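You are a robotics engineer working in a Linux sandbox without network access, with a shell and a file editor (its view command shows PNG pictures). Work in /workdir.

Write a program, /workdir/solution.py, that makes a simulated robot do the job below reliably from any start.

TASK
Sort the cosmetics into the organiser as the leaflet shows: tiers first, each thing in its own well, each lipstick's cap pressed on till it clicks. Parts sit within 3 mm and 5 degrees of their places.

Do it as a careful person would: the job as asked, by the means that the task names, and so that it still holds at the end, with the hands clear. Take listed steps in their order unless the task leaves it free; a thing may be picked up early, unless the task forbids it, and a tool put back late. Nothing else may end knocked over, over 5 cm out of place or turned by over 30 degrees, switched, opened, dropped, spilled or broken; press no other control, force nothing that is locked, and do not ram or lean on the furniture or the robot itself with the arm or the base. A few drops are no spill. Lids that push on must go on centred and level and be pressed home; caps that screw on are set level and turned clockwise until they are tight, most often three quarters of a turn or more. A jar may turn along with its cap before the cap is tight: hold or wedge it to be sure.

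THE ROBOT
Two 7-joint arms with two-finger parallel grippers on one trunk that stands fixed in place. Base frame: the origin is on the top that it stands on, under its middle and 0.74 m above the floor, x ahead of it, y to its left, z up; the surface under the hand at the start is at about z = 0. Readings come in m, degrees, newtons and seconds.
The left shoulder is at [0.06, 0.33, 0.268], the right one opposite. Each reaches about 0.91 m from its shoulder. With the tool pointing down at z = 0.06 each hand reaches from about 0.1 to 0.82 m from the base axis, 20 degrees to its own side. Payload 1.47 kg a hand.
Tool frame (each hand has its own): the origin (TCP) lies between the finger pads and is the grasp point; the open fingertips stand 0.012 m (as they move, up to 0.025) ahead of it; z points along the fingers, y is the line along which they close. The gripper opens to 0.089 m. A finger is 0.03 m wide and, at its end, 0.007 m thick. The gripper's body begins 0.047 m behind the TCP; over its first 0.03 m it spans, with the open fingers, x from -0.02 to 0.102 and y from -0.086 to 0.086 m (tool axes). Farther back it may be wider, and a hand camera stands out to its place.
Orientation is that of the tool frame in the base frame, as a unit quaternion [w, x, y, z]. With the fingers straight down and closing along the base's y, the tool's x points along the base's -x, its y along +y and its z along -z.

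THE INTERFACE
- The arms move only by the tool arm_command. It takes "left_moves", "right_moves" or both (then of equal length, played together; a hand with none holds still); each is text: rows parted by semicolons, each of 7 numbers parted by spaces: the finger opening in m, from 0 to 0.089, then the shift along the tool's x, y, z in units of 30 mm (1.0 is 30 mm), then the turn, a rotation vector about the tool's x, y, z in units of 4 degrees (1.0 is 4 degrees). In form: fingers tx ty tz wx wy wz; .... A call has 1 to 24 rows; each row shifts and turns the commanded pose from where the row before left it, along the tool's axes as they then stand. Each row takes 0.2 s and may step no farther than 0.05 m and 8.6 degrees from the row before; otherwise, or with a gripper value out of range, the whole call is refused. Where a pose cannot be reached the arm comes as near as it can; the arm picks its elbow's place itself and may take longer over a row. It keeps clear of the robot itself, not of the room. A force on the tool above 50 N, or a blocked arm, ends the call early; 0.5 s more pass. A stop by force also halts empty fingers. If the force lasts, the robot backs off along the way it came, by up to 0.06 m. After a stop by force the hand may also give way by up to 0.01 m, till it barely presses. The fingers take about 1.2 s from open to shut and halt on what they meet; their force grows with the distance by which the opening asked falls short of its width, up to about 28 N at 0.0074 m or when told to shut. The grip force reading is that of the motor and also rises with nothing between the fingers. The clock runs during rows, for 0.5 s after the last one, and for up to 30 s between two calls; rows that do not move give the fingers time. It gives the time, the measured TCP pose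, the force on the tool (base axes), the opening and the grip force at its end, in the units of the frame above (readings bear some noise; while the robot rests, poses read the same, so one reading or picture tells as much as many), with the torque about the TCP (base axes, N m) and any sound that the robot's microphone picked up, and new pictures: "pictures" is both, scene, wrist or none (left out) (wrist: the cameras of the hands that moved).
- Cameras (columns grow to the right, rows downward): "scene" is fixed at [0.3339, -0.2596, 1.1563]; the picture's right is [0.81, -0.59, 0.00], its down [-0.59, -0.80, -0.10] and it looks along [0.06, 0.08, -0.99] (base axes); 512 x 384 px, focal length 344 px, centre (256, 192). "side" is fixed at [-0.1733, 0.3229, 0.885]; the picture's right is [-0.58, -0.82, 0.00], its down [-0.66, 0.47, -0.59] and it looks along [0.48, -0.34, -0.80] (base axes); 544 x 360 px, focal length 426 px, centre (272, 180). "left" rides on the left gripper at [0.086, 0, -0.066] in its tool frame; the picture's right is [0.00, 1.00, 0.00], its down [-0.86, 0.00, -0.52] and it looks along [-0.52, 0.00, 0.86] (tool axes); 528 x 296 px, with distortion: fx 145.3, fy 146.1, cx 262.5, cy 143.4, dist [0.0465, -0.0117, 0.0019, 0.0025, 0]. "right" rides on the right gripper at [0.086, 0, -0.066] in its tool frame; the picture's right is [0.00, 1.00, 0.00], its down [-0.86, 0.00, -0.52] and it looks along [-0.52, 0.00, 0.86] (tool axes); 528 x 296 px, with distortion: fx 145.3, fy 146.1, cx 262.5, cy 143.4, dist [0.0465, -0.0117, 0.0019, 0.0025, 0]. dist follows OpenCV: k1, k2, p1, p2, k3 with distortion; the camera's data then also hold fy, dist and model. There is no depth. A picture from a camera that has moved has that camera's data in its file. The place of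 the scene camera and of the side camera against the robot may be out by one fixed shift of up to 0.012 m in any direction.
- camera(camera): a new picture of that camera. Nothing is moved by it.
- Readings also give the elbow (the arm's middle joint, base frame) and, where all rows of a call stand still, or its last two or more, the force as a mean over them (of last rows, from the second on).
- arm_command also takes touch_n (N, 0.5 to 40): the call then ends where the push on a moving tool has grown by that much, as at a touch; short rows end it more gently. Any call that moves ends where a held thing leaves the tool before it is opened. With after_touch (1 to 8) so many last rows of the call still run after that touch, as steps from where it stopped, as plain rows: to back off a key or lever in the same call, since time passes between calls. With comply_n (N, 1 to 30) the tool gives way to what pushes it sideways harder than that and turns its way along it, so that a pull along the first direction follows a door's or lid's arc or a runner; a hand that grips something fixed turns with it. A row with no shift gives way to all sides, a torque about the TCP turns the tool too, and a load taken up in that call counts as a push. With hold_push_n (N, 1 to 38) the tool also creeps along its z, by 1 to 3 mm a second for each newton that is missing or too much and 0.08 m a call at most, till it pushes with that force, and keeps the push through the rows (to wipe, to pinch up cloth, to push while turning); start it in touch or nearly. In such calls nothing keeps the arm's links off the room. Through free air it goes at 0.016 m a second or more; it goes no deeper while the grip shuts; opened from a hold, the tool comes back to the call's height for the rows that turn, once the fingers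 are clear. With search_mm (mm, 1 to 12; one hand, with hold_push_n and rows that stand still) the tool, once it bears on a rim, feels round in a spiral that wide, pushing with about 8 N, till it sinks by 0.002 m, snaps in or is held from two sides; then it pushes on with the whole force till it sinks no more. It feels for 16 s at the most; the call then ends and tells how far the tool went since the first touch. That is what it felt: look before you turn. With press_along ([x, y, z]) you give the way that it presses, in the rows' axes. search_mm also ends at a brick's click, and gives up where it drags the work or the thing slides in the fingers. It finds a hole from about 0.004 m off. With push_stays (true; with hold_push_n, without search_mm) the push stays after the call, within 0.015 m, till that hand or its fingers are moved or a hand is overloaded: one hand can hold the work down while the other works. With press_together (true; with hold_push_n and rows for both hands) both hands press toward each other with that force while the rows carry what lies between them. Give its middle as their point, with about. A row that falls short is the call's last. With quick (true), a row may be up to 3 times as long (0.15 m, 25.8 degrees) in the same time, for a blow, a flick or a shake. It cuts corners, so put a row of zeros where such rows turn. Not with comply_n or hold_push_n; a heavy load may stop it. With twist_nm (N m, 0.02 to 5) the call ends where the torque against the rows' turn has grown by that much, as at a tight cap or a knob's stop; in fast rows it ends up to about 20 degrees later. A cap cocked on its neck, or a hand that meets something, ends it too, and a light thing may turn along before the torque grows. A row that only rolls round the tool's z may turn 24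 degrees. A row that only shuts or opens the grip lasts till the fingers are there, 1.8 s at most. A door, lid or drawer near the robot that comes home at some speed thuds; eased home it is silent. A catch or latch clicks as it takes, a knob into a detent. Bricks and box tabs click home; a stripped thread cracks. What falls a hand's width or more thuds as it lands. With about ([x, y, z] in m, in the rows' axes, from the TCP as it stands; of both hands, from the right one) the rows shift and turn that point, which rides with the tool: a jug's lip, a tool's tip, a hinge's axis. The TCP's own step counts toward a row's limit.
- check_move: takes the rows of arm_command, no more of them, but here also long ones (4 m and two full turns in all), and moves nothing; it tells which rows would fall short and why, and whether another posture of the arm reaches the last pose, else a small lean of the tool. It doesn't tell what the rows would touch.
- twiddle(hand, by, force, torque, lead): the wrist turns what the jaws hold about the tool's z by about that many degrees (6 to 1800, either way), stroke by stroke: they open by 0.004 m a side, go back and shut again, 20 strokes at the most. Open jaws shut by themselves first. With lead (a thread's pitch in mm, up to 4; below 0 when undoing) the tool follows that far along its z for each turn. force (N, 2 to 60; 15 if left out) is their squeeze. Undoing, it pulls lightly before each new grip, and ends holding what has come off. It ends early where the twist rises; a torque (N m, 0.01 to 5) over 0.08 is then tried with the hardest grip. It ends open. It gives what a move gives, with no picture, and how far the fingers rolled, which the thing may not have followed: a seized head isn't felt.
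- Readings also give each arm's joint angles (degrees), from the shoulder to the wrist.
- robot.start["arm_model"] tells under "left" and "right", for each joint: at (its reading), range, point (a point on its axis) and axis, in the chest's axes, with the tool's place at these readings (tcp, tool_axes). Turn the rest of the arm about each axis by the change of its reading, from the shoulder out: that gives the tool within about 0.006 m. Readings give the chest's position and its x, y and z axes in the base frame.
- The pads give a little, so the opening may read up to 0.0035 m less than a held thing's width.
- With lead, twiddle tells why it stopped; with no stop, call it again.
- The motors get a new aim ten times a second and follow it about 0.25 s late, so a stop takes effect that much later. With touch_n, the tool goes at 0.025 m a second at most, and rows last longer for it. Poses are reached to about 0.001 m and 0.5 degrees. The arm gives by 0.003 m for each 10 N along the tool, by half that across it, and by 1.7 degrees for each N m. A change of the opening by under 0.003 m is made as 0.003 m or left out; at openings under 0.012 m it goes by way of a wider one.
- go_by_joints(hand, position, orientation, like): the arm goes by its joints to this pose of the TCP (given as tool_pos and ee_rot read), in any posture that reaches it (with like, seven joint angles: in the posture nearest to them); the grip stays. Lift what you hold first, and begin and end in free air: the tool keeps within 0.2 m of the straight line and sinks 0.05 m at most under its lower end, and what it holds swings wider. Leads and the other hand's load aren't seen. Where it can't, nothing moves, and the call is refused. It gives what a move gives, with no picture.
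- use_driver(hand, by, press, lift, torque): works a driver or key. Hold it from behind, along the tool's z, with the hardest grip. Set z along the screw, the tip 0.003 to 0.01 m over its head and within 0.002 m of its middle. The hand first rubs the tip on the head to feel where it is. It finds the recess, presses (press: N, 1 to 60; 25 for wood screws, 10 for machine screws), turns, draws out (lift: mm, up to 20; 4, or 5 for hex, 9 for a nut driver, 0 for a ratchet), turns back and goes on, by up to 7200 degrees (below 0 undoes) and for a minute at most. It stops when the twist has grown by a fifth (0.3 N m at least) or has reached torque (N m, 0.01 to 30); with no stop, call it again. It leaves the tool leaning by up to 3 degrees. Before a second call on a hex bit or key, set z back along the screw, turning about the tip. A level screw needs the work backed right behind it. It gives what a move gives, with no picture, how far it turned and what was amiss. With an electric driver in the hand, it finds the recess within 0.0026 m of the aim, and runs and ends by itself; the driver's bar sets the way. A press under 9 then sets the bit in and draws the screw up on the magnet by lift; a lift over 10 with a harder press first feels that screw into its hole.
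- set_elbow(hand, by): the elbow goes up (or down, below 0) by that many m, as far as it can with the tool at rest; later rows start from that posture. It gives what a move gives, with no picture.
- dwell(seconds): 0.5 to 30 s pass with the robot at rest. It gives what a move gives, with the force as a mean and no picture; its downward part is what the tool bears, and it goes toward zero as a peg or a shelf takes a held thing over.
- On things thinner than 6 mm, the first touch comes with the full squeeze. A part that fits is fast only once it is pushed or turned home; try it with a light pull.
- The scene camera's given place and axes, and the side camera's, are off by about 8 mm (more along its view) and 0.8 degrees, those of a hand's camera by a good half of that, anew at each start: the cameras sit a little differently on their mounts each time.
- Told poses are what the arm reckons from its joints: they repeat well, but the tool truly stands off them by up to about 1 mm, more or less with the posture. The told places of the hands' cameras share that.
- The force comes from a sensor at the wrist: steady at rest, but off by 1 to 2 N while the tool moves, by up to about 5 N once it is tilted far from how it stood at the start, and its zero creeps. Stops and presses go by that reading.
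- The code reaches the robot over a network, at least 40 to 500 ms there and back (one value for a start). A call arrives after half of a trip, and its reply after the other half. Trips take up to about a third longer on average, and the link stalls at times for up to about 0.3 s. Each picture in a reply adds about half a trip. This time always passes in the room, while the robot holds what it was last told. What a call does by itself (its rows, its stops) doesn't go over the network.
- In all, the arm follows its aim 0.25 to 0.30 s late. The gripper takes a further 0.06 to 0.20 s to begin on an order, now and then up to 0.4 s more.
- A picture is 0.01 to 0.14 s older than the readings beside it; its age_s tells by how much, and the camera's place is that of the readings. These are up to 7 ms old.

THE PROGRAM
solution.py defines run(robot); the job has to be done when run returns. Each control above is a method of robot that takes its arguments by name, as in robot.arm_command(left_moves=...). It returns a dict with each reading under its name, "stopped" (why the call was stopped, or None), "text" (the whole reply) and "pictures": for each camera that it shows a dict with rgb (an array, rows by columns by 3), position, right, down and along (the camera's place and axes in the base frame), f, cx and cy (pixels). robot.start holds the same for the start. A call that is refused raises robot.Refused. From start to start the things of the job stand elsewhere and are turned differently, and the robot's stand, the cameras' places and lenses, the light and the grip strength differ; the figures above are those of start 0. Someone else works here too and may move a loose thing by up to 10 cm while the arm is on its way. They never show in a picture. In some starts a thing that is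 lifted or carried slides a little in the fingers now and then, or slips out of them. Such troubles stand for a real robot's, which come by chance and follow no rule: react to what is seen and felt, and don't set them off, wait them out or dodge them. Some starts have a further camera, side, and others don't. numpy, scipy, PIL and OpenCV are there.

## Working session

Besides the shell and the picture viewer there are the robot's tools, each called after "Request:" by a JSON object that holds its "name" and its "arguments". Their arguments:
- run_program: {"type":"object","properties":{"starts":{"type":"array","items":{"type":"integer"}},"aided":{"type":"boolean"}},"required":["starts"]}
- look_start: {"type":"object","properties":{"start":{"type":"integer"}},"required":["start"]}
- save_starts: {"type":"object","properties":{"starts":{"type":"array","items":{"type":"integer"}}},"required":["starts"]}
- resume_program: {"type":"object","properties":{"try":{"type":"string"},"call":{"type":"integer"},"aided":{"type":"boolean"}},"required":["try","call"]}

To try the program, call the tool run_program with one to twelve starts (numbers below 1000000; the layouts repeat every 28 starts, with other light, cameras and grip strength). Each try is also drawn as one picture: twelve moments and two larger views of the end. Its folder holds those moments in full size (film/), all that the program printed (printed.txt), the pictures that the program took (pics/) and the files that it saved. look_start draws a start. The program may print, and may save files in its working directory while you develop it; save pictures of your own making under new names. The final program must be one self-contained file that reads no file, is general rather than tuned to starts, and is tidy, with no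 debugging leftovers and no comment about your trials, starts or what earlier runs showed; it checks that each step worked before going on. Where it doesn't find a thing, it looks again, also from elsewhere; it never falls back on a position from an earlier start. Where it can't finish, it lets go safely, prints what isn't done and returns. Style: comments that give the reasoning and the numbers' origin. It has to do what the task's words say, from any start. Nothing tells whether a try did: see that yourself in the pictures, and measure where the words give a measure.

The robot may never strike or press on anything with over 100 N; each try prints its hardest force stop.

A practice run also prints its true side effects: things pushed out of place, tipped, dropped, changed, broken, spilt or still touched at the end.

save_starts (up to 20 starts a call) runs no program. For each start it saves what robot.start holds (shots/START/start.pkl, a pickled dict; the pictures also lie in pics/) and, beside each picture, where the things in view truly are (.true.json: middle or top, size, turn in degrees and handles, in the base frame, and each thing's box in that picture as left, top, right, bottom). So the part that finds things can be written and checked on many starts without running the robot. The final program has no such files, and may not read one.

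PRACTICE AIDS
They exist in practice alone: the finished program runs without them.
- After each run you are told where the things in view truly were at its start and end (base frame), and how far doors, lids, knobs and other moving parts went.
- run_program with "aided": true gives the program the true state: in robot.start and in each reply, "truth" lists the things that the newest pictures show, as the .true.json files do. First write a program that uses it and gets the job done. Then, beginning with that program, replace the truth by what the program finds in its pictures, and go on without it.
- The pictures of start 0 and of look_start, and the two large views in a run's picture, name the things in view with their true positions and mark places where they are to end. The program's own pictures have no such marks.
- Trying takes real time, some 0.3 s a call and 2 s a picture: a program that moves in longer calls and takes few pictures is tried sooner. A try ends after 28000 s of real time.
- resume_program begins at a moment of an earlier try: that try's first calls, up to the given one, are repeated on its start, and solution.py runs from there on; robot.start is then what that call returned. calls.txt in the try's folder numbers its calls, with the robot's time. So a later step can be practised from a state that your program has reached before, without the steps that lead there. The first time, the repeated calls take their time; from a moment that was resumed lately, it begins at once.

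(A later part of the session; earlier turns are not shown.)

```bash
cd /workdir; cat src/g_job.py
```

```text
# ---------------------------------------------------------------------------------------------
# The job
# ---------------------------------------------------------------------------------------------

MOST_STEPS, MOST_TROUBLES = 20, 5      # with any one body


class Job:

    def __init__(self, robot):
        self.arms = [Arm(robot, side) for side in ("right", "left")]
        self.scene = Scene([arm.shoulder for arm in self.arms])
        self.planner = Planner(self.scene, self.arms)
        self.ends_known, self.clicked = set(), set()     # caps: which end is open; pressed home

    # Getting about

    def balls(self, arm):
        if arm.held:
            return loaded_balls(arm.held, arm.grip, arm.width())
        return hand_balls(arm.opening)

    def rise(self, arm):
        arm.move(self.planner.raised(arm.pose(), self.balls(arm), arm.held), EASY)

    def travel(self, arm, goal):
        """Up and across to where the hand is high over the goal; the other arm makes way first."""
        planner, balls = self.planner, self.balls(arm)
        if arm is not planner.working:
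            self.park(planner.working)
            planner.working = arm
            arm.change_posture(arm.posture(arm.pose()))
        planner.tried += [(arm, goal)] * 3       # this stays on the list if the arm doesn't get there

        def room(poses):
            return min(planner.room(poses, balls, (arm.held,)), planner.far_room(poses, balls))

        ends = [planner.raised(pose, balls, arm.held) for pose in (arm.pose(), goal)]
        enough = min(room(ends), 12) - 2
        ways = []
        for extra in (0, 40, 80, 120, 160):
            start, end = (shift(z=extra) @ pose for pose in ends)
            joints = arm.posture(end)
            if joints is not None:
                path = arm.arc(start, end, joints, SWIFT)
                ways.append((room(path), start, path, joints))
                if ways[-1][0] > enough:
                    break
        if not ways:
            raise Trouble("the %s arm doesn't reach that far" % arm.side)
        _, start, path, joints = max(ways, key=lambda way: way[0])
        if gap(arm.pose(), start)[0] > 2:
            arm.move(start, EASY)
        stopped = arm.follow(path)
        note('travel', arm.side, path[-1][:3, 3], tool_yaw(path[-1]), 'room', _, len(ways), 'gap', gap(arm.pose(), path[-1]), 'dq', abs(arm.joints() - joints).max(), stopped or '')  # DEV
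        if stopped and "force" in stopped:
            raise Trouble("the %s arm met something on its way" % arm.side)
        self.take_posture(arm, path[-1], joints, goal)
        del planner.tried[-3:]
        if gap(arm.pose(), ends[1])[0] > 3:
            arm.move(ends[1], EASY)

    @staticmethod
    def take_posture(arm, pose, joints, goal):
        """The arm picks its elbow's place itself, and may have let it stray on the way."""
        def arrived():
            return np.less(gap(arm.pose(), pose), (8, 2)).all()

        def right():
            return arrived() and abs(arm.joints() - joints).max() < 80 and arm.reaches(goal)

        if right():
            return
        note('ELBOW', arm.joints(), joints)  # DEV
        arm.raise_elbow()
        if gap(arm.pose(), pose)[0] < 100:
            arm.move(pose, EASY)
        if right():
            return
        note('BY JOINTS', arm.joints(), joints)  # DEV
        high = shift(z=55) @ pose        # a move by the joints may sag by 50
        arm.lift(55)
        arm.by_joints(pose if arm.posture(high) is None else high, joints)
        if not arm.reaches(goal):
            raise Trouble("the %s arm can't come down there" % arm.side)

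    def come_down(self, arm, tool):
        """From over the pose to it, gently. Tells whether the way was free."""
        arm.move(self.planner.raised(tool, self.balls(arm), arm.held), EASY)
        return not arm.feel(tool) or gap(arm.pose(), tool)[0] < 4.5

    def park(self, arm):
        """Out to the side, and with the elbow too away from the other arm's work."""
        self.travel(arm, tool_pose((200, 780 * arm.outward, 350), -100 * arm.outward))
        arm.change_posture(PARKED)

    # Looking

    def look_from(self, arm, tool):
        arm.fingers(WIDEST)
        self.travel(arm, tool)
        if gap(arm.pose(), tool)[0] > 5:
            arm.feel(tool)
        return arm.look()

    def tour(self, stops):
        """Pictures from these arms and tool poses, as far as they can be had."""
        views = []
        for stop in stops:
            try:
                views.append(self.look_from(*stop))
            except Trouble as trouble:
                print("one view is left out:", trouble)
        return views

    def look_round(self, point, bearings):
        vantages = (self.planner.vantage(point, bearing, 58, (290, 350)) for bearing in bearings)
        return self.tour(filter(None, vantages))

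    def sweep(self):
        """Pictures of the whole table, in two rows, and closer ones of its middle."""
        stops = []
        for arm in sorted(self.arms, key=lambda arm: arm is not self.planner.working):
            out = arm.outward
            ys = (450, 250, 50) if out > 0 else (-650, -450, -250, -50)
            places = ([(440, y, 230, -90 * out) for y in ys] + [(260, y, 230, 90 * out) for y in ys[::-1]]
                      + [(300, 100 * out, 160, -120 * out), (330, 150 * out, 160, -30 * out),
                         (400, 120 * out, 160, 60 * out)])
            stops += [(arm, tool_pose(position, yaw)) for *position, yaw in places]
        return self.tour(stop for stop in stops if not self.planner.failures(*stop))

    def calibrate(self, views, bodies):
        for _ in range(2):
            self.scene.refine(views, bodies, calibrate=True)
            for view in views:
                view.refresh()
        [note('mount', arm.side, (inverse(CAMERA) @ arm.mount)[:3, 3], rotation_vector(inverse(CAMERA) @ arm.mount)) for arm in self.arms]  # DEV

    def survey(self):
        """Calibrates both cameras and finds everything, the big things first."""
        scene = self.scene
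        self.park(self.arms[0])
        self.planner.working = self.arms[1]
        views = self.sweep()
        for arm in self.arms:
            own = [view for view in views if view.arm is arm]
            arm.mount, arm.doubt = rough_mount(own), 3
            for view in own:
                view.refresh()
            arm.tint = white_balance(own)
            for view in own:
                view.refresh()
        scene.find_fixed(views)
        if scene.base.pose is None or scene.leaflet.pose is None:
            views += self.sweep()
            scene.find_fixed(views)
        if scene.base.pose is None:
            raise Trouble("the organiser's base isn't to be seen")
        self.calibrate(views, [scene.base] + scene.trays)
        cells = grid_points(*scene.REACHED, 5.0)
        scene.find_tiers(views, grid_points(*scene.REACHED, 14.0))
        scene.find_round(views, scene.cosmetics, cells[scene.floor(cells) > 0], 0.7, [standing])
        self.calibrate(views, [scene.base] + scene.trays + scene.parts)
        scene.find_tiers(views, grid_points(*scene.REACHED, 14.0))
        scene.find_round(views, scene.cosmetics, cells[scene.floor(cells) > 0], 0.6, [standing])
        scene.find_round(views, scene.caps, cells, 0.9, [lying])
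        self.calibrate(views, [scene.base] + scene.trays + scene.parts)
        scene.face_labels()
        scene.note_clutter(views)

    def take_stock(self, views, middle, radius):
        """Checks the loose things within a circle, and seeks there for those that are missing."""
        scene = self.scene
        if not views:
            return

        def near(points):
            return np.linalg.norm((points - middle)[..., :2], axis=-1) < radius

        empty = not any(tier.done for tier in scene.tiers)
        for body in [scene.base] * empty + scene.trays:
            if body.pose is not None and near(body.centre()) and not scene.recheck(views, body):
                place, body.pose = body.pose, None
                scene.find_fixed(views)
                note('FIXED MOVED', body.name, place[:3, 3], body.pose is not None and body.pose[:3, 3])  # DEV
                if body.pose is None:
                    body.pose = place
        for body in scene.parts:
            if body.pose is not None and not body.done and near(body.centre()):
                if not scene.recheck(views, body):
                    self.forget(body)
        missing = [body for body in scene.parts if body.pose is None]
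        for body in missing:
            if body.holder is scene.base or body.holder.done:
                pose = scene.judge(views, body, body.home(), 2)[1]
                note('at home?', body.name, scene.presence(views, body, pose), gap(pose, body.home())[0])  # DEV
                if (scene.presence(views, body, pose) > (0.52 if body.shape.round else 0.7)
                        and gap(pose, body.home())[0] < 3):
                    body.pose, body.done = pose, True
        coarse, fine = (cells[near(cells)]
                        for cells in (grid_points(*scene.REACHED, step) for step in (14.0, 5.0)))
        scene.find_tiers(views, coarse)
        scene.find_round(views, scene.cosmetics + scene.caps, fine, 0.85, [standing, lying, upside_down])
        found = [body for body in missing if body.pose is not None]
        if found:
            scene.refine(views, found)

    def search(self, body):
        """Looks from all sides at where the body was, and if that fails at the whole table."""
        middle, body.last_place = body.last_place, None
        if middle is not None:
            middle = middle * [1, 1, 0]
            self.take_stock(self.look_round(middle, range(0, 360, 72)), middle, 180)
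        if body.pose is None:
            self.take_stock(self.sweep(), np.zeros(3), np.inf)
        if body.pose is None:
            print("the %s isn't to be seen" % body.name)

    def confirm(self, view, body, span, held=None):
        """Corrects the pose of a body at rest from a new picture, if that shows enough of it.

        What the hand holds is fitted along with it, so that the camera's own error drops out.
        """
        scene = self.scene
        seen, freedoms = sightings([view], body, body.pose, scene.known()), {}
        before = body.pose  # DEV
        merit = stayed = there = 0  # DEV
        if seen and len(seen[0].points) >= (15 if body.shape.round else 70):
            stayed = likeness(seen, body.pose[None]).sum()
            merit, pose = scene.judge([view], body, body.pose, span)
            there = scene.presence([view], body, pose)  # DEV
            if not scene.stands([view], body, pose):
                note('confirm', body.name, stayed, merit, there)  # DEV
                raise Lost("the %s isn't where it was" % body.name, body)
            if body.doubt > 1.5 or merit > stayed + 0.3:
                body.pose, body.doubt = pose, 3.0
                seen = sightings([view], body, body.pose, scene.known())
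            freedoms[body] = on_table(body, body.pose, body.doubt)
            body.doubt = min(body.doubt, 1.0)
        if held:
            slack = 0.4 if held.shape.round else 2.0       # a tier's weight works on the pads
            freedoms[held] = self.pads(view.arm), np.array([0.7, 0.1, slack, 0.1, slack, 0.1])
            grip = view.arm.grip  # DEV
        seen = [seen for body in freedoms for seen in sightings([view], body, body.pose, scene.known())]
        if seen:
            adjust(seen, freedoms)
        if held:
            view.arm.grip = inverse(view.arm.pose()) @ held.pose
            note(' held', held.name, likeness([s for s in seen if s.body is held], held.pose[None]).sum(), (view.arm.grip - grip)[:3, 3], gap(grip, view.arm.grip)[1])  # DEV
        note('confirm', body.name, stayed, merit, there, (body.pose - before)[:2, 3], gap(before, body.pose)[1])  # DEV

    @staticmethod
    def pads(arm):
        return arm.pose() @ shift(z=fingertip(arm.width()) - 10)

    def check_neighbours(self, view, point, ignored):
        """Whatever has been moved near here may be in the hand's way now."""
        scene = self.scene
        for body in scene.parts:
            if (body.pose is not None and not body.done and body is not ignored
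                    and np.linalg.norm((body.centre() - point)[:2]) < 130 + body.shape.half[0]):
                seen = sightings([view], body, body.pose, scene.known())
                if seen and seen[0].pixel_counts.sum() > 120:
                    merit = scene.judge([view], body, body.pose, 3)[0]
                    note(' nb', body.name, merit, seen[0].pixel_counts.sum())  # DEV
                    if merit < 0.15:
                        raise Lost("the %s isn't where it was" % body.name, body)

    def find_mouth(self, body):
        """Looks low at both ends of a lying cap; the open one is mostly the darker."""
        shades = []
        for z, outward in ((0, -1), (body.shape.height, 1)):
            vantage = self.planner.vantage(transform(body.pose, np.array([0, 0, z])), heading(
                outward * body.pose[:3, 2]), 38, (150, 190, 240, 300), body)
            if vantage is None:
                shades.append(-0.9)      # halfway between an open and a closed end
                continue
            view = self.look_from(*vantage)
            self.confirm(view, body, 5)
            up = body.pose[2, :3]
            end = body.shape.ring(2.5, z, 12)[0] + 2.5 * up
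            side = 10.5 * up + np.outer(np.linspace(8, 34, 12), [0, 0, 1])
            shades.append(view.light(transform(body.pose, end)) - view.light(transform(body.pose, side)))
        note('MOUTH', body.name, *shades)  # DEV
        if shades[0] > shades[1]:
            body.pose = reversed_pose(body, body.pose)

    def check_way_up(self, view, body):
        """Settles which end of a standing cap is up: its top is lit as the table is, its bore not."""
        foot = shift(*body.centre()[:2], body.centre()[2] - body.shape.height / 2)
        top, table = (view.light(transform(foot, body.shape.ring(radius, z, 24)[0]))
                      for radius, z in ((3, body.shape.height), (34, 0)))
        paint, wood = (np.log(np.add(PAINTS[name][:3], BLACK_LEVEL)).mean()
                       for name in (body.shape.paints[-1], "wood"))
        note('WAY UP', body.name, top - table - paint + wood)  # DEV
        body.pose = foot @ (upside_down if top - table < paint - wood - 0.6 else standing)(body.shape)

    # Handling

    def pick(self, arm, body, hold):
        planned, planner = body.pose, self.planner
        planner.tried.append((arm, planned @ hold.tool))
        arm.fingers(planner.opening(planned @ hold.tool, body, hold))
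        self.travel(arm, planned @ hold.tool)
        view = arm.look()
        self.confirm(view, body, 7)
        self.check_neighbours(view, body.centre(), body)
        if np.linalg.norm(body.centre() - body.centre(planned)) > 5:
            raise Trouble("the %s has shifted" % body.name)
        if not self.come_down(arm, body.pose @ hold.tool):
            raise Lost("the hand met something over the %s" % body.name, body)
        self.confirm(arm.look(), body, 3)
        arm.align(body.pose @ hold.tool)
        opening = arm.opening
        arm.fingers(0)
        note('width', body.name, arm.width(), hold.width, opening)  # DEV
        if not -7 < arm.width() - hold.width < 4:
            arm.fingers(opening)
            raise Lost("the fingers didn't close on the %s" % body.name, body)
        # The pads have centred and squared it; what it is out by along them stays.
        off = inverse(arm.pose()) @ body.pose @ hold.tool
        arm.grip = shift(off[0, 3], 0, off[2, 3]) @ turn(y=rotation_vector(off)[1]) @ inverse(hold.tool)
        arm.held, arm.held_width = body, arm.width()
        planner.tried.pop()
        self.check_grip(arm, arm.look())

    def check_grip(self, arm, view):
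        """A thing may slide along the pads or swing between them; the picture tells how far."""
        body, pads = arm.held, self.pads(arm)
        before = body.pose  # DEV
        seen = sightings([view], body, body.pose, self.scene.known())
        slid = settle(seen, body.pose, (pads, np.array([0, 0, 12, 0, 12, 0])))
        merits = likeness(seen, np.array([body.pose, slid])).sum(0)
        note('inhand', merits, *[np.r_[(d := inverse(pads) @ p @ inverse(before) @ pads)[:3, 3], rotation_vector(d)][[2, 4]] for p in (slid,)])  # DEV
        # Little shows of a round thing between the fingers, so it takes more to believe that.
        if merits[1] > merits[0] + (0.45 if body.shape.round else 0.04):
            body.pose = slid
            arm.grip = inverse(arm.pose()) @ body.pose

    def release(self, arm, hold, under=None):
        body, arm.held = arm.held, None
        arm.fingers(self.planner.opening(arm.pose(), body, hold, under))
        self.rise(arm)

    def set_down(self, arm, hold, goal):
        """Onto the table, by touch."""
        body = arm.held
        self.travel(arm, goal @ inverse(arm.grip))
        self.check_grip(arm, arm.look())
        tool = goal @ inverse(arm.grip)
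        if not self.come_down(arm, shift(z=8) @ tool) and (body.pose - goal)[2, 3] > 15:
            self.scene.clutter = np.r_[self.scene.clutter, [goal[:3, 3]]]
            raise Trouble("something is in the way of the %s" % body.name)
        arm.feel(shift(z=-8) @ tool, CREEP)
        note('down', body.name, (body.pose - goal)[:3, 3])  # DEV
        body.pose, body.doubt = goal, 3.0
        self.release(arm, hold)

    def insert(self, arm, hold, goal):
        """Into its holder: lined up by sight just over the rim, then lowered by touch."""
        body, holder = arm.held, arm.held.holder
        seat = inverse(holder.pose) @ goal
        depth = holder.shape.height - seat[2, 3]

        def tool(height):
            return shift(z=height) @ holder.pose @ seat @ inverse(arm.grip)

        def left_to_go():
            foot = body.shape.ring(body.shape.rows[1, 0], 0, 12)[0]
            return transform(inverse(holder.pose @ seat) @ body.pose, foot)[:, 2].max()

        def look(span):
            view = arm.look()
            self.check_grip(arm, view)
            self.confirm(view, holder, span, body)

        def stuck():
            """Whether it is short of its seat, and hasn't just slid down in the fingers."""
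            if left_to_go() > depth / 3 and not body.shape.round:
                look(2)
            return left_to_go() > depth / 3

        self.planner.tried.append((arm, tool(0)))
        self.travel(arm, tool(0))
        look(4)
        if not self.come_down(arm, tool(depth + 8)):
            look(2)
            if left_to_go() > depth + 16:
                raise Trouble("something is in the way of the %s" % body.name)
            arm.lift(8)
        for _ in range(3):
            look(2)
            arm.align(tool(depth + 4))
            arm.feel(tool(-5), CREEP)
            note('insert', body.name, (body.pose - holder.pose @ seat)[:3, 3], left_to_go())  # DEV
            if stuck():                       # it may only have grazed the rim
                arm.stay(8, hold_push_n=8)
                note('PUSH', (body.pose - holder.pose @ seat)[:3, 3], left_to_go())  # DEV
                if left_to_go() < depth - 4:
                    arm.stay(20, hold_push_n=8)
                else:
                    arm.stay(6, hold_push_n=8, search_mm=5)
                note('SEARCH', (body.pose - holder.pose @ seat)[:3, 3], left_to_go(), str(arm.reply['stopped'])[30:60])  # DEV
            # What is 6 deep in a well finds the rest of the way by itself.
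            if holder in self.scene.tiers and left_to_go() < depth - 6 or not stuck():
                body.pose, body.doubt = holder.pose @ seat, 0.7
                self.release(arm, hold, holder)
                self.planner.tried.pop()
                return
            arm.lift(depth + 12 - left_to_go())
        raise Trouble("the %s doesn't go into its place" % body.name)

    def press_home(self, body):
        """The shut fingertips press on the cap's top, harder each time, till it clicks."""
        top = body.shape.height
        holds = [Hold(body, tool_pose((0, 0, top), yaw, lean), abs(lean) / 3)
                 for lean in (0, -10, 10) for yaw in range(0, 360, 15)]
        plan = self.planner.choose(body, holds, [(body.pose, 0)], under=body.holder, in_hand=True)[0]
        if plan is None:
            raise Trouble("the fingers can't get at the %s" % body.name)
        arm, hold, _ = plan
        arm.fingers(30)
        self.travel(arm, body.pose @ hold.tool)
        self.confirm(arm.look(), body, 3)
        tool = body.pose @ hold.tool @ shift(z=fingertip(hold.width) - fingertip(0))
        arm.fingers(0)
        arm.clicks = 0
        self.come_down(arm, shift(z=10) @ tool)
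        arm.feel(shift(z=-4) @ tool, CREEP)
        for force in (14, 22, 30, 37):
            if not arm.clicks:
                arm.stay(6, hold_push_n=force)
                note('press', force, (arm.pose() - tool)[:3, 3])  # DEV
        self.rise(arm)
        if not arm.clicks:
            raise Trouble("the %s hasn't clicked" % body.name)
        self.clicked.add(body)

    def clear_hand(self):
        """After any trouble: the hand comes up, and what it holds goes down on a free spot."""
        arm = self.planner.working
        self.rise(arm)
        if arm.held:
            body = arm.held
            hold = Hold(body, inverse(arm.grip) @ shift(z=fingertip(arm.width())))
            rests = [np.eye(4), lying(body.shape) @ unrolled(lying(body.shape)) @ inverse(unrolled(body.pose))]
            plan = self.planner.aside(body, [hold], rests[not body.upright()], arms=[arm], in_hand=True)[0]
            if plan:
                self.set_down(arm, hold, plan[2])
            else:
                arm.feel(shift(z=-200) @ arm.pose())
                self.release(arm, hold)
                raise Lost("the %s was put down where it was" % body.name, body)

    def shift_over(self, body, plan):
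        if plan is None:
            raise Trouble("the fingers can't get at the %s" % body.name)
        arm, hold, goal = plan
        note('PLAN over', body.name, arm.side, goal[:3, 3], goal[2, 2])  # DEV
        self.pick(arm, body, hold)
        self.set_down(arm, hold, goal)
        if body in self.scene.caps and body.upright():
            self.look_at_top(body)
        else:
            self.confirm(arm.look(), body, 5)

    def look_at_top(self, body):
        vantage = self.planner.vantage(body.centre(), self.planner.camera_bearing(), 66, (220, 280), body)
        if vantage is None:
            raise Trouble("the top of the %s can't be seen" % body.name)
        view = self.look_from(*vantage)
        ways = [body.pose, body.pose @ upside_down(body.shape)]
        body.pose = max((self.scene.judge([view], body, pose, 5) for pose in ways), key=lambda way: way[0])[1]
        self.confirm(view, body, 2)
        self.check_way_up(view, body)
        self.ends_known.add(body)

    def put_home(self, body):
        plan, cost = self.planner.homeward(body)
        if plan is None:        # no one arm and hold suit both places, so it goes by way of a third
            self.shift_over(body, self.planner.relay(body)[0])
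            return
        arm, hold, goal = plan
        note('PLAN home', body.name, arm.side, cost, hold.tool[:3, 3], hold.tool[2, 2], tool_yaw(inverse(body.home()) @ goal @ hold.tool), heading((inverse(body.home()) @ goal)[:3, 0]))  # DEV
        self.pick(arm, body, hold)
        self.insert(arm, hold, goal)
        view = arm.look()
        self.confirm(view, body.holder, 2)
        self.confirm(view, body, 6)
        note('HOME', body.name, (body.pose - body.home())[:3, 3])  # DEV
        if np.linalg.norm((body.pose - body.home())[:3, 3]) > 3:
            raise Lost("the %s doesn't sit in its place" % body.name, body)
        body.done = True

    def next_step(self, body):
        if body.done:
            self.press_home(body)
        elif body in self.scene.caps and body not in self.ends_known:
            if abs(body.pose[2, 2]) > 0.9:
                self.look_at_top(body)
            else:
                self.find_mouth(body)
                self.ends_known.add(body)
        elif body.upright():
            self.put_home(body)
        else:
            self.shift_over(body, self.planner.righting(body)[0])

    def ready(self, body):
        return body.upright() and (body.done or body in self.ends_known)

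    def finished(self, body):
        return body.done and (body in self.clicked or body not in self.scene.caps)

    def work_on(self, body, enough):
        """Takes one step after another with the body, whichever its state calls for."""
        troubles = 0
        for number in range(MOST_STEPS):
            try:
                self.clear_hand()
                if number == 0 and body.pose is None:
                    self.search(body)
                self.seek_lost()
                placeless = enough == self.finished and not (
                    body.holder is self.scene.base or body.holder.done)
                if body.pose is None or placeless or enough(body) or troubles > MOST_TROUBLES:
                    return
                self.next_step(body)
            except Trouble as trouble:
                print(trouble)
                note('TROUBLE', trouble)  # DEV
                troubles += 1
                if isinstance(trouble, Lost):
                    self.forget(trouble.body)

    def forget(self, body):
        """The base keeps its pose till it is found anew, since all goals hang on it."""
        body.last_place = body.centre()
        if body is not self.scene.base:
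            body.pose, body.done = None, False
        self.ends_known.discard(body)

    def seek_lost(self):
        for body in [self.scene.base] + self.scene.parts:
            if body.last_place is not None and (body.pose is None or body is self.scene.base):
                self.search(body)

    def work_through(self, bodies, enough):
        """What hasn't worked gets a second turn before the next stage begins."""
        for body in 2 * bodies:
            if body.pose is None or not enough(body):
                self.work_on(body, enough)

    def review(self):
        """A last look at the whole organiser. Tells whether all that was put in is still there."""
        scene = self.scene
        views = self.look_round(scene.base.centre(), (120, 180, 240))
        gone = [body for body in scene.parts if body.done and views and scene.presence(
            views, body, scene.judge(views, body, body.pose, 2)[1]) < 0.3]
        note('REVIEW', len(views), [scene.presence(views, body, scene.judge(views, body, body.pose, 2)[1]) for body in scene.parts if body.done])  # DEV
        for body in gone:
            self.forget(body)
        return not gone

    def sort(self):
        scene = self.scene
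        self.survey()
        for _ in range(2):
            self.work_through(scene.tiers, self.finished)
            # The caps lie behind the organiser, where its tall back row would be in the way.
            self.work_through(scene.caps, self.ready)
            for tier in reversed(scene.tiers):
                self.work_through([body for body in scene.cosmetics if body.holder is tier], self.finished)
            self.work_through(scene.caps, self.finished)
            if self.review():
                break

    def finish(self):
        for step in (self.clear_hand, lambda: self.park(self.planner.working)):
            try:
                step()
            except Trouble as trouble:
                print(trouble)


def run(robot):
    job = Job(robot)
    try:
        job.sort()
    except Trouble as trouble:
        print(trouble)
    job.finish()
    undone = [body.name for body in job.scene.parts if not job.finished(body)]
    print("not done: " + ", ".join(undone) if undone else "all is in its place")
```

```bash
cd /workdir; cat src/e_scene.py; cat src/f_plan.py
```

```text
# ---------------------------------------------------------------------------------------------
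# Finding things
# ---------------------------------------------------------------------------------------------

def grid_points(xs, ys, step):
    return np.stack(np.meshgrid(np.arange(*xs, step), np.arange(*ys, step), [0.0]), -1).reshape(-1, 3)


MAP_CELL = 12.0
MAP = grid_points((0, 960), (-1080, 1080), MAP_CELL).reshape(180, 80, 3)


def standing(shape):
    return np.eye(4)


def upside_down(shape):
    return shift(z=shape.height) @ turn(x=180)


def lying(shape):
    """The pose of a round thing on its side, with its middle over the origin."""
    foot = shape.rows[shape.rows[:, 1] < 1, 0].max()
    tilt = np.degrees(np.arctan(((shape.rows[:, 0] - foot) / np.maximum(shape.rows[:, 1], 1)).max()))
    if shape.crimp:       # a tube tips toward its thin end
        foot, tilt = foot + 1.5, -4
    return shift(-shape.height / 2, 0, foot) @ turn(y=90 - tilt) @ turn(z=90 * (shape.crimp > 0))


def reversed_pose(body, pose):
    """The same place, turned half round an upright."""
    centre = body.centre(pose)
    return shift(*centre) @ turn(z=180) @ shift(*-centre) @ pose


class Scene:
    """Where all things are, as far as the pictures have shown."""

    REACHED = (90, 720), (-800, 620)     # the part of the table that a hand can get to

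    def __init__(self, shoulders):
        self.leaflet, self.base = Body("leaflet", LEAFLET), Body("base", BASE)
        self.trays = [Body("blue tray", BLUE_TRAY), Body("dark tray", DARK_TRAY)]
        self.robot = [Body("robot", shape) for shape in (MAST, ARM_FOOT, ARM_FOOT)]
        for body, place in zip(self.robot, [(0, 0)] + shoulders):
            body.pose = shift(*place[:2])
        self.tiers, self.cosmetics, self.caps = [], [], []
        for name, (height, depth, y, names) in TIERS.items():
            self.tiers.append(Body(name, tier(height, names), self.base, shift(0, y, BASE_FLOOR)))
            row = [Body(name, COSMETICS[name], self.tiers[-1], shift(x, 0, height - depth))
                   for x, name in wells(names)]
            # Short things go first, since the hand has to come lowest for them.
            self.cosmetics = sorted(row, key=lambda body: body.shape.height) + self.cosmetics
        for body in self.cosmetics:
            if body.name.endswith("lipstick"):
                paint = body.name.split()[0]
                self.caps.append(Body(paint + " cap", cap(paint), body, shift(z=CAP_SEAT)))
        self.parts = self.tiers + self.cosmetics + self.caps
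        self.clutter = np.zeros((0, 3))      # points on the table where something else may stand
        self.tall_room = np.full(MAP.shape[:2], 999.0)     # how far it is to where that may be tall

    def known(self):
        return [body for body in [self.leaflet, self.base] + self.robot + self.trays + self.parts
                if body.pose is not None]

    def floor(self, points):
        """The height of what a loose thing would rest on at these points."""
        heights = np.zeros(len(points))
        for tray in self.trays:
            if tray.pose is not None:
                inside = tray.shape.offset(transform(inverse(tray.pose), points)) < 0
                heights[inside] = tray.shape.rows[-1, 1]
        return heights

    def judge(self, views, body, pose, span):
        """Settles a guess. Gives its merit, the sum of both likenesses, and its pose."""
        others = self.known()
        for span in (span, 3):
            pose = settle(sightings(views, body, pose, others, 5), pose, on_table(body, pose, span))
        return likeness(sightings(views, body, pose, others), pose[None]).sum(), pose

    def presence(self, views, body, pose):
        """Whether a known thing is there. Its edges tell more than its colours, which shade alters."""
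        return likeness(sightings(views, body, pose, self.known()), pose[None])[:, 0] @ [0.4, 1]

    def stands(self, views, body, pose):
        """Bare ground rates under 0.4; a tier that was moved along its length may rate 0.7."""
        loose_tier = body in self.tiers and not body.done
        return self.presence(views, body, pose) > (0.8 if loose_tier else 0.44)

    def recheck(self, views, body):
        """Tells whether the body is still about where it was, and if so fits it anew."""
        pose = self.judge(views, body, body.pose, 5)[1]
        note('stock', body.name, self.presence(views, body, pose))  # DEV
        if not self.stands(views, body, pose):
            return False
        body.pose = pose
        self.refine(views, [body])
        return True

    def refine(self, views, bodies, calibrate=False):
        """Fits bodies at rest to the nearest views of each camera."""
        bodies, others = [body for body in bodies if body.pose is not None], self.known()
        cameras = [[view for view in views if view.arm.side == side] for side in ("left", "right")]
        adjust([seen for body in bodies for own in cameras
                for seen in sightings(own, body, body.pose, others)],
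               {body: on_table(body, body.pose, 4) for body in bodies}, calibrate)
        for body in bodies:
            body.doubt = 0.6

    def guesses(self, views, body, rest, cells, count, step):
        """The likest places among the cells, best first, each with its merit."""
        shape = body.shape
        cells = np.c_[cells[:, :2], self.floor(cells) if shape.round else cells[:, 2]]
        for other in self.known():
            if other is not body and other not in self.trays:
                cells = cells[other.distance(cells + [0, 0, 9]) > (6 if shape.round else 15)]
        whole_turn = shape.round and abs(rest[2, 2]) < 0.9
        yaws = np.arange(0, 360 if whole_turn else 180, 15) if spins(body, rest) else [0]
        found = [self.judge(views, body, pose, step)
                 for pose in (candidates(views, body, rest, cells, yaws, count) if len(cells) else [])]
        return sorted(found, key=lambda guess: -guess[0])

    def find_leaflet(self, views):
        """Its footprint has bare wood before it and on both sides. It faces the robot."""
        line = np.linspace(0, 1, 12)[:, None]
        sides = [((-200, -75, 0) + line * (400, 0, 0), np.array([0, -9, 0]))] + [
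            ((210 * way, -65, 0) + line * (0, 120, 0), np.array([9 * way, 0, 0])) for way in (-1, 1)]
        probes = np.vstack([points + way * out for way in (1, -1) for points, out in sides])
        bare = bare_table(views, grid_points((0, 1100), (-1100, 1100), 4.0)).reshape(550, 275)
        poses = spread_out(grid_points((450, 800), (-700, 500), 8.0), np.arange(-106, -73, 2))
        x, y, _ = np.round(transform_all(poses, probes) / 4).astype(int).T
        outside, inside = bare[y + 275, x].reshape(2, -1, len(poses)).mean(1)
        if (outside - inside).max() > 0.8:
            self.leaflet.pose = poses[(outside - inside).argmax()] @ LEAFLET_REST

    def find_fixed(self, views):
        if self.leaflet.pose is None:
            self.find_leaflet(views)
        for body in [self.base] + self.trays:
            if body.pose is None:
                cells = grid_points(*self.REACHED, 24.0)
                if self.base.pose is not None:       # the trays are at hand, unlike other work
                    cells = cells[np.linalg.norm(cells - self.base.centre(), axis=1) < 620]
                found = self.guesses(views, body, np.eye(4), cells, 5, 24)
                if found and found[0][0] > 1.0:
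                    pose = found[0][1]       # its front, -y, is toward the robot
                    body.pose = pose if pose[0, 1] > 0 else pose @ turn(z=180)

    def share_out(self, offers, least):
        """Gives each body the best place offered to it, surest first, and no place to two."""
        for merit, body, pose in sorted(offers, key=lambda offer: -offer[0]):
            if body.pose is None and merit > least:
                core = transform(pose, body.shape.skin * [0.6, 0.6, 1])
                if all(other.distance(core).min() > -1 for other in self.parts if other.pose is not None):
                    body.pose = pose
                    note('found', body.name, merit, pose[:3, 3], pose[2, 2])  # DEV

    def ways(self, views, body, pose):
        """A tier looks much the same turned round, or a well further along."""
        found = [self.judge(views, body, way, 6) for way in (pose, reversed_pose(body, pose))]
        pitch = np.diff([x for x, _ in wells(TIERS[body.name][3])])[0]
        return found + [self.judge(views, body, way @ shift(x=x), 6) for merit, way in found
                        for x in (-pitch, pitch) if merit > 0.8]

    def find_tiers(self, views, cells):
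        """The tiers look alike; their heights and their wells' sizes tell which, and which way."""
        for count, least in ((4, 1.3), (10, 1.0), (10, 1.0)):
            self.share_out([(merit, body, way) for body in self.tiers if body.pose is None
                            for first, pose in self.guesses(views, body, np.eye(4), cells, count, 14)[:4]
                            if first > 0.5 for merit, way in self.ways(views, body, pose)], least)

    def find_round(self, views, bodies, cells, least, rests):
        """A doubtful find is taken only after a wider search, with the sure ones out of the way."""
        for count, margin in ((4, 0.25), (14, 0)):
            self.share_out([(merit, body, pose) for body in bodies if body.pose is None for rest in rests
                            for merit, pose in self.guesses(views, body, rest(body.shape), cells, count, 5)],
                           least + margin)

    def face_labels(self):
        """In the trays the labels face the tray's front. Knowing that keeps them to the front."""
        for body in self.cosmetics:
            for tray in self.trays:
                if body.pose is not None and tray.pose is not None and body.upright() and (
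                        tray.shape.offset(transform(inverse(tray.pose), body.centre())) < 0):
                    yaw = heading(tray.pose[:3, 0]) - heading(body.pose[:3, 0])
                    body.pose = body.pose @ turn(z=180 * round(yaw / 180) if body.shape.crimp else yaw)

    def note_clutter(self, views):
        """Where no wood shows, something else stands. It may be tall, as a wall or a sign is, if
        that holds for a wide patch and for the air over it."""
        covered = bare_table(views, MAP) < 0
        for body in self.known():
            covered &= body.distance(MAP) > 15
        self.clutter = MAP[covered]
        tall = covered & (MAP[..., 0] > 300)
        for z in (40, 80, 120):
            tall &= bare_table(views, MAP + [0, 0, z]) < 0
        tall = cv2.morphologyEx(tall.astype(np.uint8), cv2.MORPH_OPEN, np.ones((5, 5)))
        self.tall_room = MAP_CELL * np.minimum(cv2.distanceTransform(1 - tall, cv2.DIST_L2, 5), 99)

    def tall_distance(self, points):
        column, row = np.round((points - MAP[0, 0])[:, :2] / MAP_CELL).astype(int).T
        return self.tall_room[np.clip(row, 0, len(MAP) - 1), np.clip(column, 0, MAP.shape[1] - 1)]

    def clutter_distance(self, points):
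        return np.min(np.linalg.norm(points[:, None, :2] - self.clutter[:, :2], axis=2), 1, initial=999)

    def free_spots(self, body):
        """Places on the bare table, with the room round each."""
        spots = grid_points((200, 590), (-720, 570), 30.0)
        room = np.min([other.distance(spots + [0, 0, 10]) for other in self.known() if other is not body]
                      + [self.clutter_distance(spots)], axis=0)
        free = (room > 50) & (self.floor(spots) == 0) & (self.tall_distance(spots) > 130)
        return spots[free], room[free]
# ---------------------------------------------------------------------------------------------
# Choosing how to hold a thing
# ---------------------------------------------------------------------------------------------

PAD_LENGTH, PAD_HALF_WIDTH = 36.0, 15.5
LEAST_PLAY, MOST_PLAY = 2.5, 6.0     # between an open finger and the thing
LEAN = 35.0      # a lying thing is taken 55 off the upright, and stood up at 35 the other way


class Hold:
    """A way to hold a body, given by the pose of the fingertips in the body's frame."""

    def __init__(self, body, tips, cost=0.0):
        points = transform(inverse(tips), body.shape.skin)
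        points = abs(points[points[:, 2] < 2])
        on_pads = (points[:, 0] < PAD_HALF_WIDTH) & (points[:, 2] < PAD_LENGTH)
        self.width = 2 * np.max(points[on_pads, 1], initial=0)
        self.span = 2 * np.max(points[:, 1], initial=0)      # what the open fingers have to pass
        self.tool, self.cost = tips @ shift(z=-fingertip(self.width)), cost


def upright_holds(body):
    """From above. A lean gets the wrist away from the shoulder, or the hand from a tall thing."""
    if body.shape.round:
        heights = TIP_HEIGHTS.get(body.name) or TIP_HEIGHTS[body.name.split()[-1]]
        places = [((0, 0, z), 1.5 * rank) for rank, z in enumerate(heights)]
    else:         # a tier is taken by its top 11, which stands over its neighbour's
        places = [((x, 0, body.shape.height - 11), abs(x) / 15) for x in (0, -30, 30, -60, 60)]
    yaws = range(0, 360, 180 if spins(body, np.eye(4)) else 15)
    return [Hold(body, shift(z=PAD_HALF_WIDTH * np.sin(np.radians(abs(lean))))
                 @ tool_pose(place, yaw, lean), cost + abs(lean) / 6)
            for lean in (0, -18, 18) for place, cost in places for yaw in yaws]


def unrolled(pose):
    """The turn about a lying body's own axis that points its x down."""
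    return turn(z=heading(-pose[2, :2]))


def across_holds(body):
    """From above, across a lying body or else by its ends; the tips stay 3 over the floor."""
    middle, centre, holds = body.shape.height / 2, body.centre(), []
    depth = min((lying(body.shape) @ shift(z=middle))[2, 3] - 3, 12)
    for lean, yaw in itertools.product((0, -25, 25, -45), range(0, 360, 90 if middle < 30 else 180)):
        slant = np.sin(np.radians(lean))
        tips = tool_pose(centre, heading(body.pose[:3, 2]) + yaw, lean) @ shift(x=-10 * slant)
        tips[2, 3] = centre[2] - depth + PAD_HALF_WIDTH * abs(slant)
        holds.append(Hold(body, inverse(body.pose) @ tips, yaw % 180 / 45 + abs(lean) / 8))
    return holds


def leaning_hold(body, frame):
    """Slanting, from the end that the frame's z points to; its x is down when the body lies.

    The tips' lower corners stay 3 over the floor both when it lies and when it stands.
    """
    rise = 15.5 - (lying(body.shape) @ shift(z=19))[2, 3]
    return Hold(body, frame @ tool_pose((-max(rise, 0), 0, 19), 0, LEAN))


def hand_balls(opening):
    return np.r_[finger_balls(opening), HOUSING]


def loaded_balls(body, grip, width):
    hull = transform(grip, body.shape.hull)
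    return np.r_[hand_balls(width), np.c_[hull, np.zeros(len(hull))]]


class Planner:
    """Weighs tool poses by the room round the hand and by how well the arm reaches them."""

    def __init__(self, scene, arms):
        self.scene, self.arms = scene, arms
        self.working = arms[0]       # the other arm waits out of the way
        self.tried = []              # arms and tool poses that have come to nothing

    def room(self, poses, balls, ignored):
        """The least distance from the balls, at any of the poses, to anything on the table."""
        points = transform_all(np.array(poses), balls[:, :3]).reshape(-1, 3)
        radii, least = np.tile(balls[:, 3], len(poses)), 99.0
        for body in self.scene.known():
            if body not in ignored:
                near = np.linalg.norm(points - body.centre(), axis=1) < body.shape.reach + radii + 20
                least = np.min(body.distance(points[near]) - radii[near], initial=least)
        return least

    def far_room(self, poses, balls):
        """The same for tall things of unknown shape, which are taken to be as high as the leaflet."""
        points = transform_all(np.array(poses), balls[:, :3]).reshape(-1, 3)
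        radii = np.tile(balls[:, 3], len(poses))
        return np.maximum(self.scene.tall_distance(points) - radii, points[:, 2] - radii - 270).min()

    def failures(self, arm, tool):
        return sum(other is arm and np.less(gap(pose, tool), (8, 20)).all() for other, pose in self.tried)

    def raised(self, pose, balls, held=None):
        """The pose over this one at which the balls pass over all that stands on the table."""
        tops = [body.top() for body in self.scene.parts if body.pose is not None and body is not held]
        # The tallest thing, 116 high, may stand anywhere if someone has moved it.
        lowest = (transform(pose, balls[:, :3])[:, 2] - balls[:, 3]).min()
        return shift(z=max(max(tops + [116]) + 18 - lowest, 0)) @ pose

    def finger_room(self, tool, body, hold, under):
        """The room for the hand, opened as little as will do, on its way down to this pose."""
        opening = hold.span + 2 * LEAST_PLAY
        balls = hand_balls(opening)
        balls[:-len(HOUSING), 2] += 0.5 * (fingertip(hold.width) - fingertip(opening))
        # The tips work 2 or 3 over the floor on purpose, so what is under them isn't counted.
        return self.room([shift(z=z) @ tool for z in (4, 25, 50, 80, 120)], balls, (body, under))

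    def opening(self, tool, body, hold, under=None):
        """Shares the room evenly between the inside and the outside of the fingers."""
        play = (self.finger_room(tool, body, hold, under) + LEAST_PLAY) / 2
        return hold.span + 2 * np.clip(play, LEAST_PLAY, MOST_PLAY)

    def stance(self, arm, tool, body, hold, under=None):
        """The cost of working on the body at this tool pose, coming down from above."""
        if (np.linalg.norm(tool[:2, 3] - arm.shoulder[:2]) > 860
                or (transform(tool, HOUSING[:, :3])[:, 2] - HOUSING[:, 3]).min() < 8):
            return np.inf
        room = self.finger_room(tool, body, hold, under)
        low = arm.posture(tool) if room > 1.2 else None
        high = None if low is None else arm.posture(
            self.raised(tool, loaded_balls(body, inverse(hold.tool), hold.width), body))
        if high is None:
            return np.inf
        foot = (tool @ inverse(hold.tool))[:3, 3] + [0, 0, 20]
        sight = np.linspace(foot, transform(tool, CAMERA[:3, 3]), 16)
        hidden = self.room([np.eye(4)], np.c_[sight, np.full(16, 6)], (body, under)) < 0
        spare = np.min([np.minimum(q - arm.limits[:, 0], arm.limits[:, 1] - q) for q in (low, high)], 0)
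        stretch = np.maximum(0, [75, 35] - np.minimum(low, high)[[3, 5]]).sum()
        # The robot keeps an arm about 140 from the other one's shoulder.
        crowding = max(0, 230 - np.linalg.norm(
            (tool @ WRIST)[:2, 3] - arm.shoulder[:2] * [1, -1])) / 3
        return (max(0, 10 - room) ** 2 / 8 + 1.5 * hidden + abs(low[[2, 4]]).sum() / 60
                + np.maximum(0, 25 - spare).sum() / 10 + (stretch + crowding) / 5
                + 6 * (self.far_room([tool], HOUSING) < 0) + 3 * self.failures(arm, tool))

    def choose(self, body, holds, goals, arms=None, under=None, in_hand=False):
        """The cheapest arm, hold and goal, and their cost. Goals come as (pose, cost)."""
        costs, best, least = {}, None, np.inf

        def stance(arm, pose, hold, under):
            key = arm, round(hold.span), (np.round(pose @ hold.tool, 1) + 0.0).tobytes()
            if key not in costs:
                costs[key] = self.stance(arm, pose @ hold.tool, body, hold, under)
            return costs[key]

        goals = sorted(goals, key=lambda goal: goal[1])
        for hold, arm in itertools.product(holds, arms or self.arms):
            cost = hold.cost + (arm is not self.working)
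            if cost < least and not in_hand:
                cost += stance(arm, body.pose, hold, None)
            for goal, extra in goals:
                if cost + extra >= least:
                    break
                total = cost + extra + stance(arm, goal, hold, under)
                if total < least:
                    best, least = (arm, hold, goal), total
        return best, least

    def homeward(self, body):
        """Into its place, with the label to the front if the fingers have room for that."""
        turns = [0] if not body.shape.round else range(0, 360, 180 if body.shape.crimp else 15)
        goals = [(body.home() @ turn(z=yaw), 4.0 * (yaw > 0 and body not in self.scene.caps))
                 for yaw in turns]
        return self.choose(body, upright_holds(body), goals, under=body.holder)

    def spots(self, body, count):
        """For each arm, the best free spots with their cost: roomy, handy and near the base."""
        spots, room = self.scene.free_spots(body)
        chosen = []
        for arm in self.arms:
            reach = np.linalg.norm(spots[:, :2] - arm.shoulder[:2], axis=1)
            costs = (np.maximum(0, 110 - room) / 10 + np.maximum(0, abs(reach - 450) - 150) / 20
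                     + np.linalg.norm(spots - self.scene.base.centre(), axis=1) / 150)
            for _ in range(count):
                if costs.min(initial=np.inf) < np.inf:
                    chosen.append((spots[costs.argmin()], costs.min()))
                    costs[np.linalg.norm(spots - chosen[-1][0], axis=1) < 100] = np.inf
        return chosen

    def resting_poses(self, body, rest):
        """Poses on the free spots at which the body itself has room, with their cost."""
        skin = np.c_[body.shape.hull, np.zeros(len(body.shape.hull))]
        goals = [(shift(*spot) @ turn(z=yaw) @ rest, cost) for spot, cost in self.spots(body, 4)
                 for yaw in range(0, 360, 30)]
        return [goal for goal in goals if self.room([goal[0]], skin, (body,)) > 20
                and self.scene.clutter_distance(transform(goal[0], body.shape.hull)).min() > 20]

    def aside(self, body, holds, rest, **options):
        return self.choose(body, holds, self.resting_poses(body, rest), **options)

    def relay(self, body):
        """To a spot from where it can be taken home, by the other arm or with another hold."""
        place, goals = body.pose, []
        for spot, cost in self.spots(body, 2):
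            for yaw in range(0, 360, 360 if body.shape.round else 45):
                body.pose = shift(*spot) @ turn(z=yaw)
                skin = np.c_[body.shape.hull, np.zeros(len(body.shape.hull))]
                if self.room([body.pose], skin, (body,)) > 20:
                    cost = cost + self.homeward(body)[1]
                    goals += [(body.pose @ turn(z=yaw), cost)
                              for yaw in range(0, 360, 30 if body.shape.round else 360)]
        body.pose = place
        return self.choose(body, upright_holds(body), goals)

    def laying(self, body, holds, roll):
        """Lays the body where the leaning hand can get at its top; roll's x is to point down."""
        rest, hold = lying(body.shape), leaning_hold(body, roll)
        goals = [(goal, cost + min(self.stance(arm, goal @ hold.tool, body, hold) for arm in self.arms))
                 for goal, cost in self.resting_poses(body, rest @ unrolled(rest) @ inverse(roll))]
        return self.choose(body, holds, goals)

    def righting(self, body):
        """The next move toward standing: upside down it is laid over, lying it is stood up."""
        if body.pose[2, 2] < -0.9:
            rolls = [turn(z=yaw) for yaw in range(0, 360, 180 if body.shape.crimp else 30)]
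            holds = [leaning_hold(body, roll @ shift(z=body.shape.height) @ turn(x=180)) for roll in rolls]
            k = np.argmin([min(self.stance(arm, body.pose @ hold.tool, body, hold) for arm in self.arms)
                           for hold in holds])
            return self.laying(body, [holds[k]], rolls[k])
        roll = unrolled(body.pose)
        direct = self.aside(body, [leaning_hold(body, roll)], np.eye(4))
        if direct[1] < 12:
            return direct
        return min(self.laying(body, across_holds(body), roll), direct, key=lambda plan: not plan[0])

    def camera_bearing(self):
        return heading(self.working.pose()[:3, 0])

    def vantage(self, point, bearing, slope, distances, target=None):
        """An arm and a tool pose whose camera looks down on the point from this bearing."""
        arms, balls = sorted(self.arms, key=lambda arm: arm is not self.working), hand_balls(WIDEST)
        for distance, arm, swing, aside in itertools.product(
                distances, arms, (0, 20, -20), (0, 60, -60)):
            eye = point + distance * (turn(z=bearing + swing) @ turn(y=-slope))[:3, 0]
            tool = tool_pose(eye, bearing + swing + aside + 180) @ shift(*-CAMERA[:3, 3])
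            sight = np.c_[np.linspace(point, eye, 24)[2:], np.full(22, 4)]
            if (self.room([shift(z=z) @ tool for z in (0, 40, 80)], balls, ()) > 8
                    and self.far_room([tool], balls) > 10 and not self.failures(arm, tool)
                    and (target is None or self.room([np.eye(4)], sight, (target,)) > 0)
                    and all(arm.posture(pose) is not None for pose in (tool, self.raised(tool, balls)))):
                return arm, tool
        return None
```

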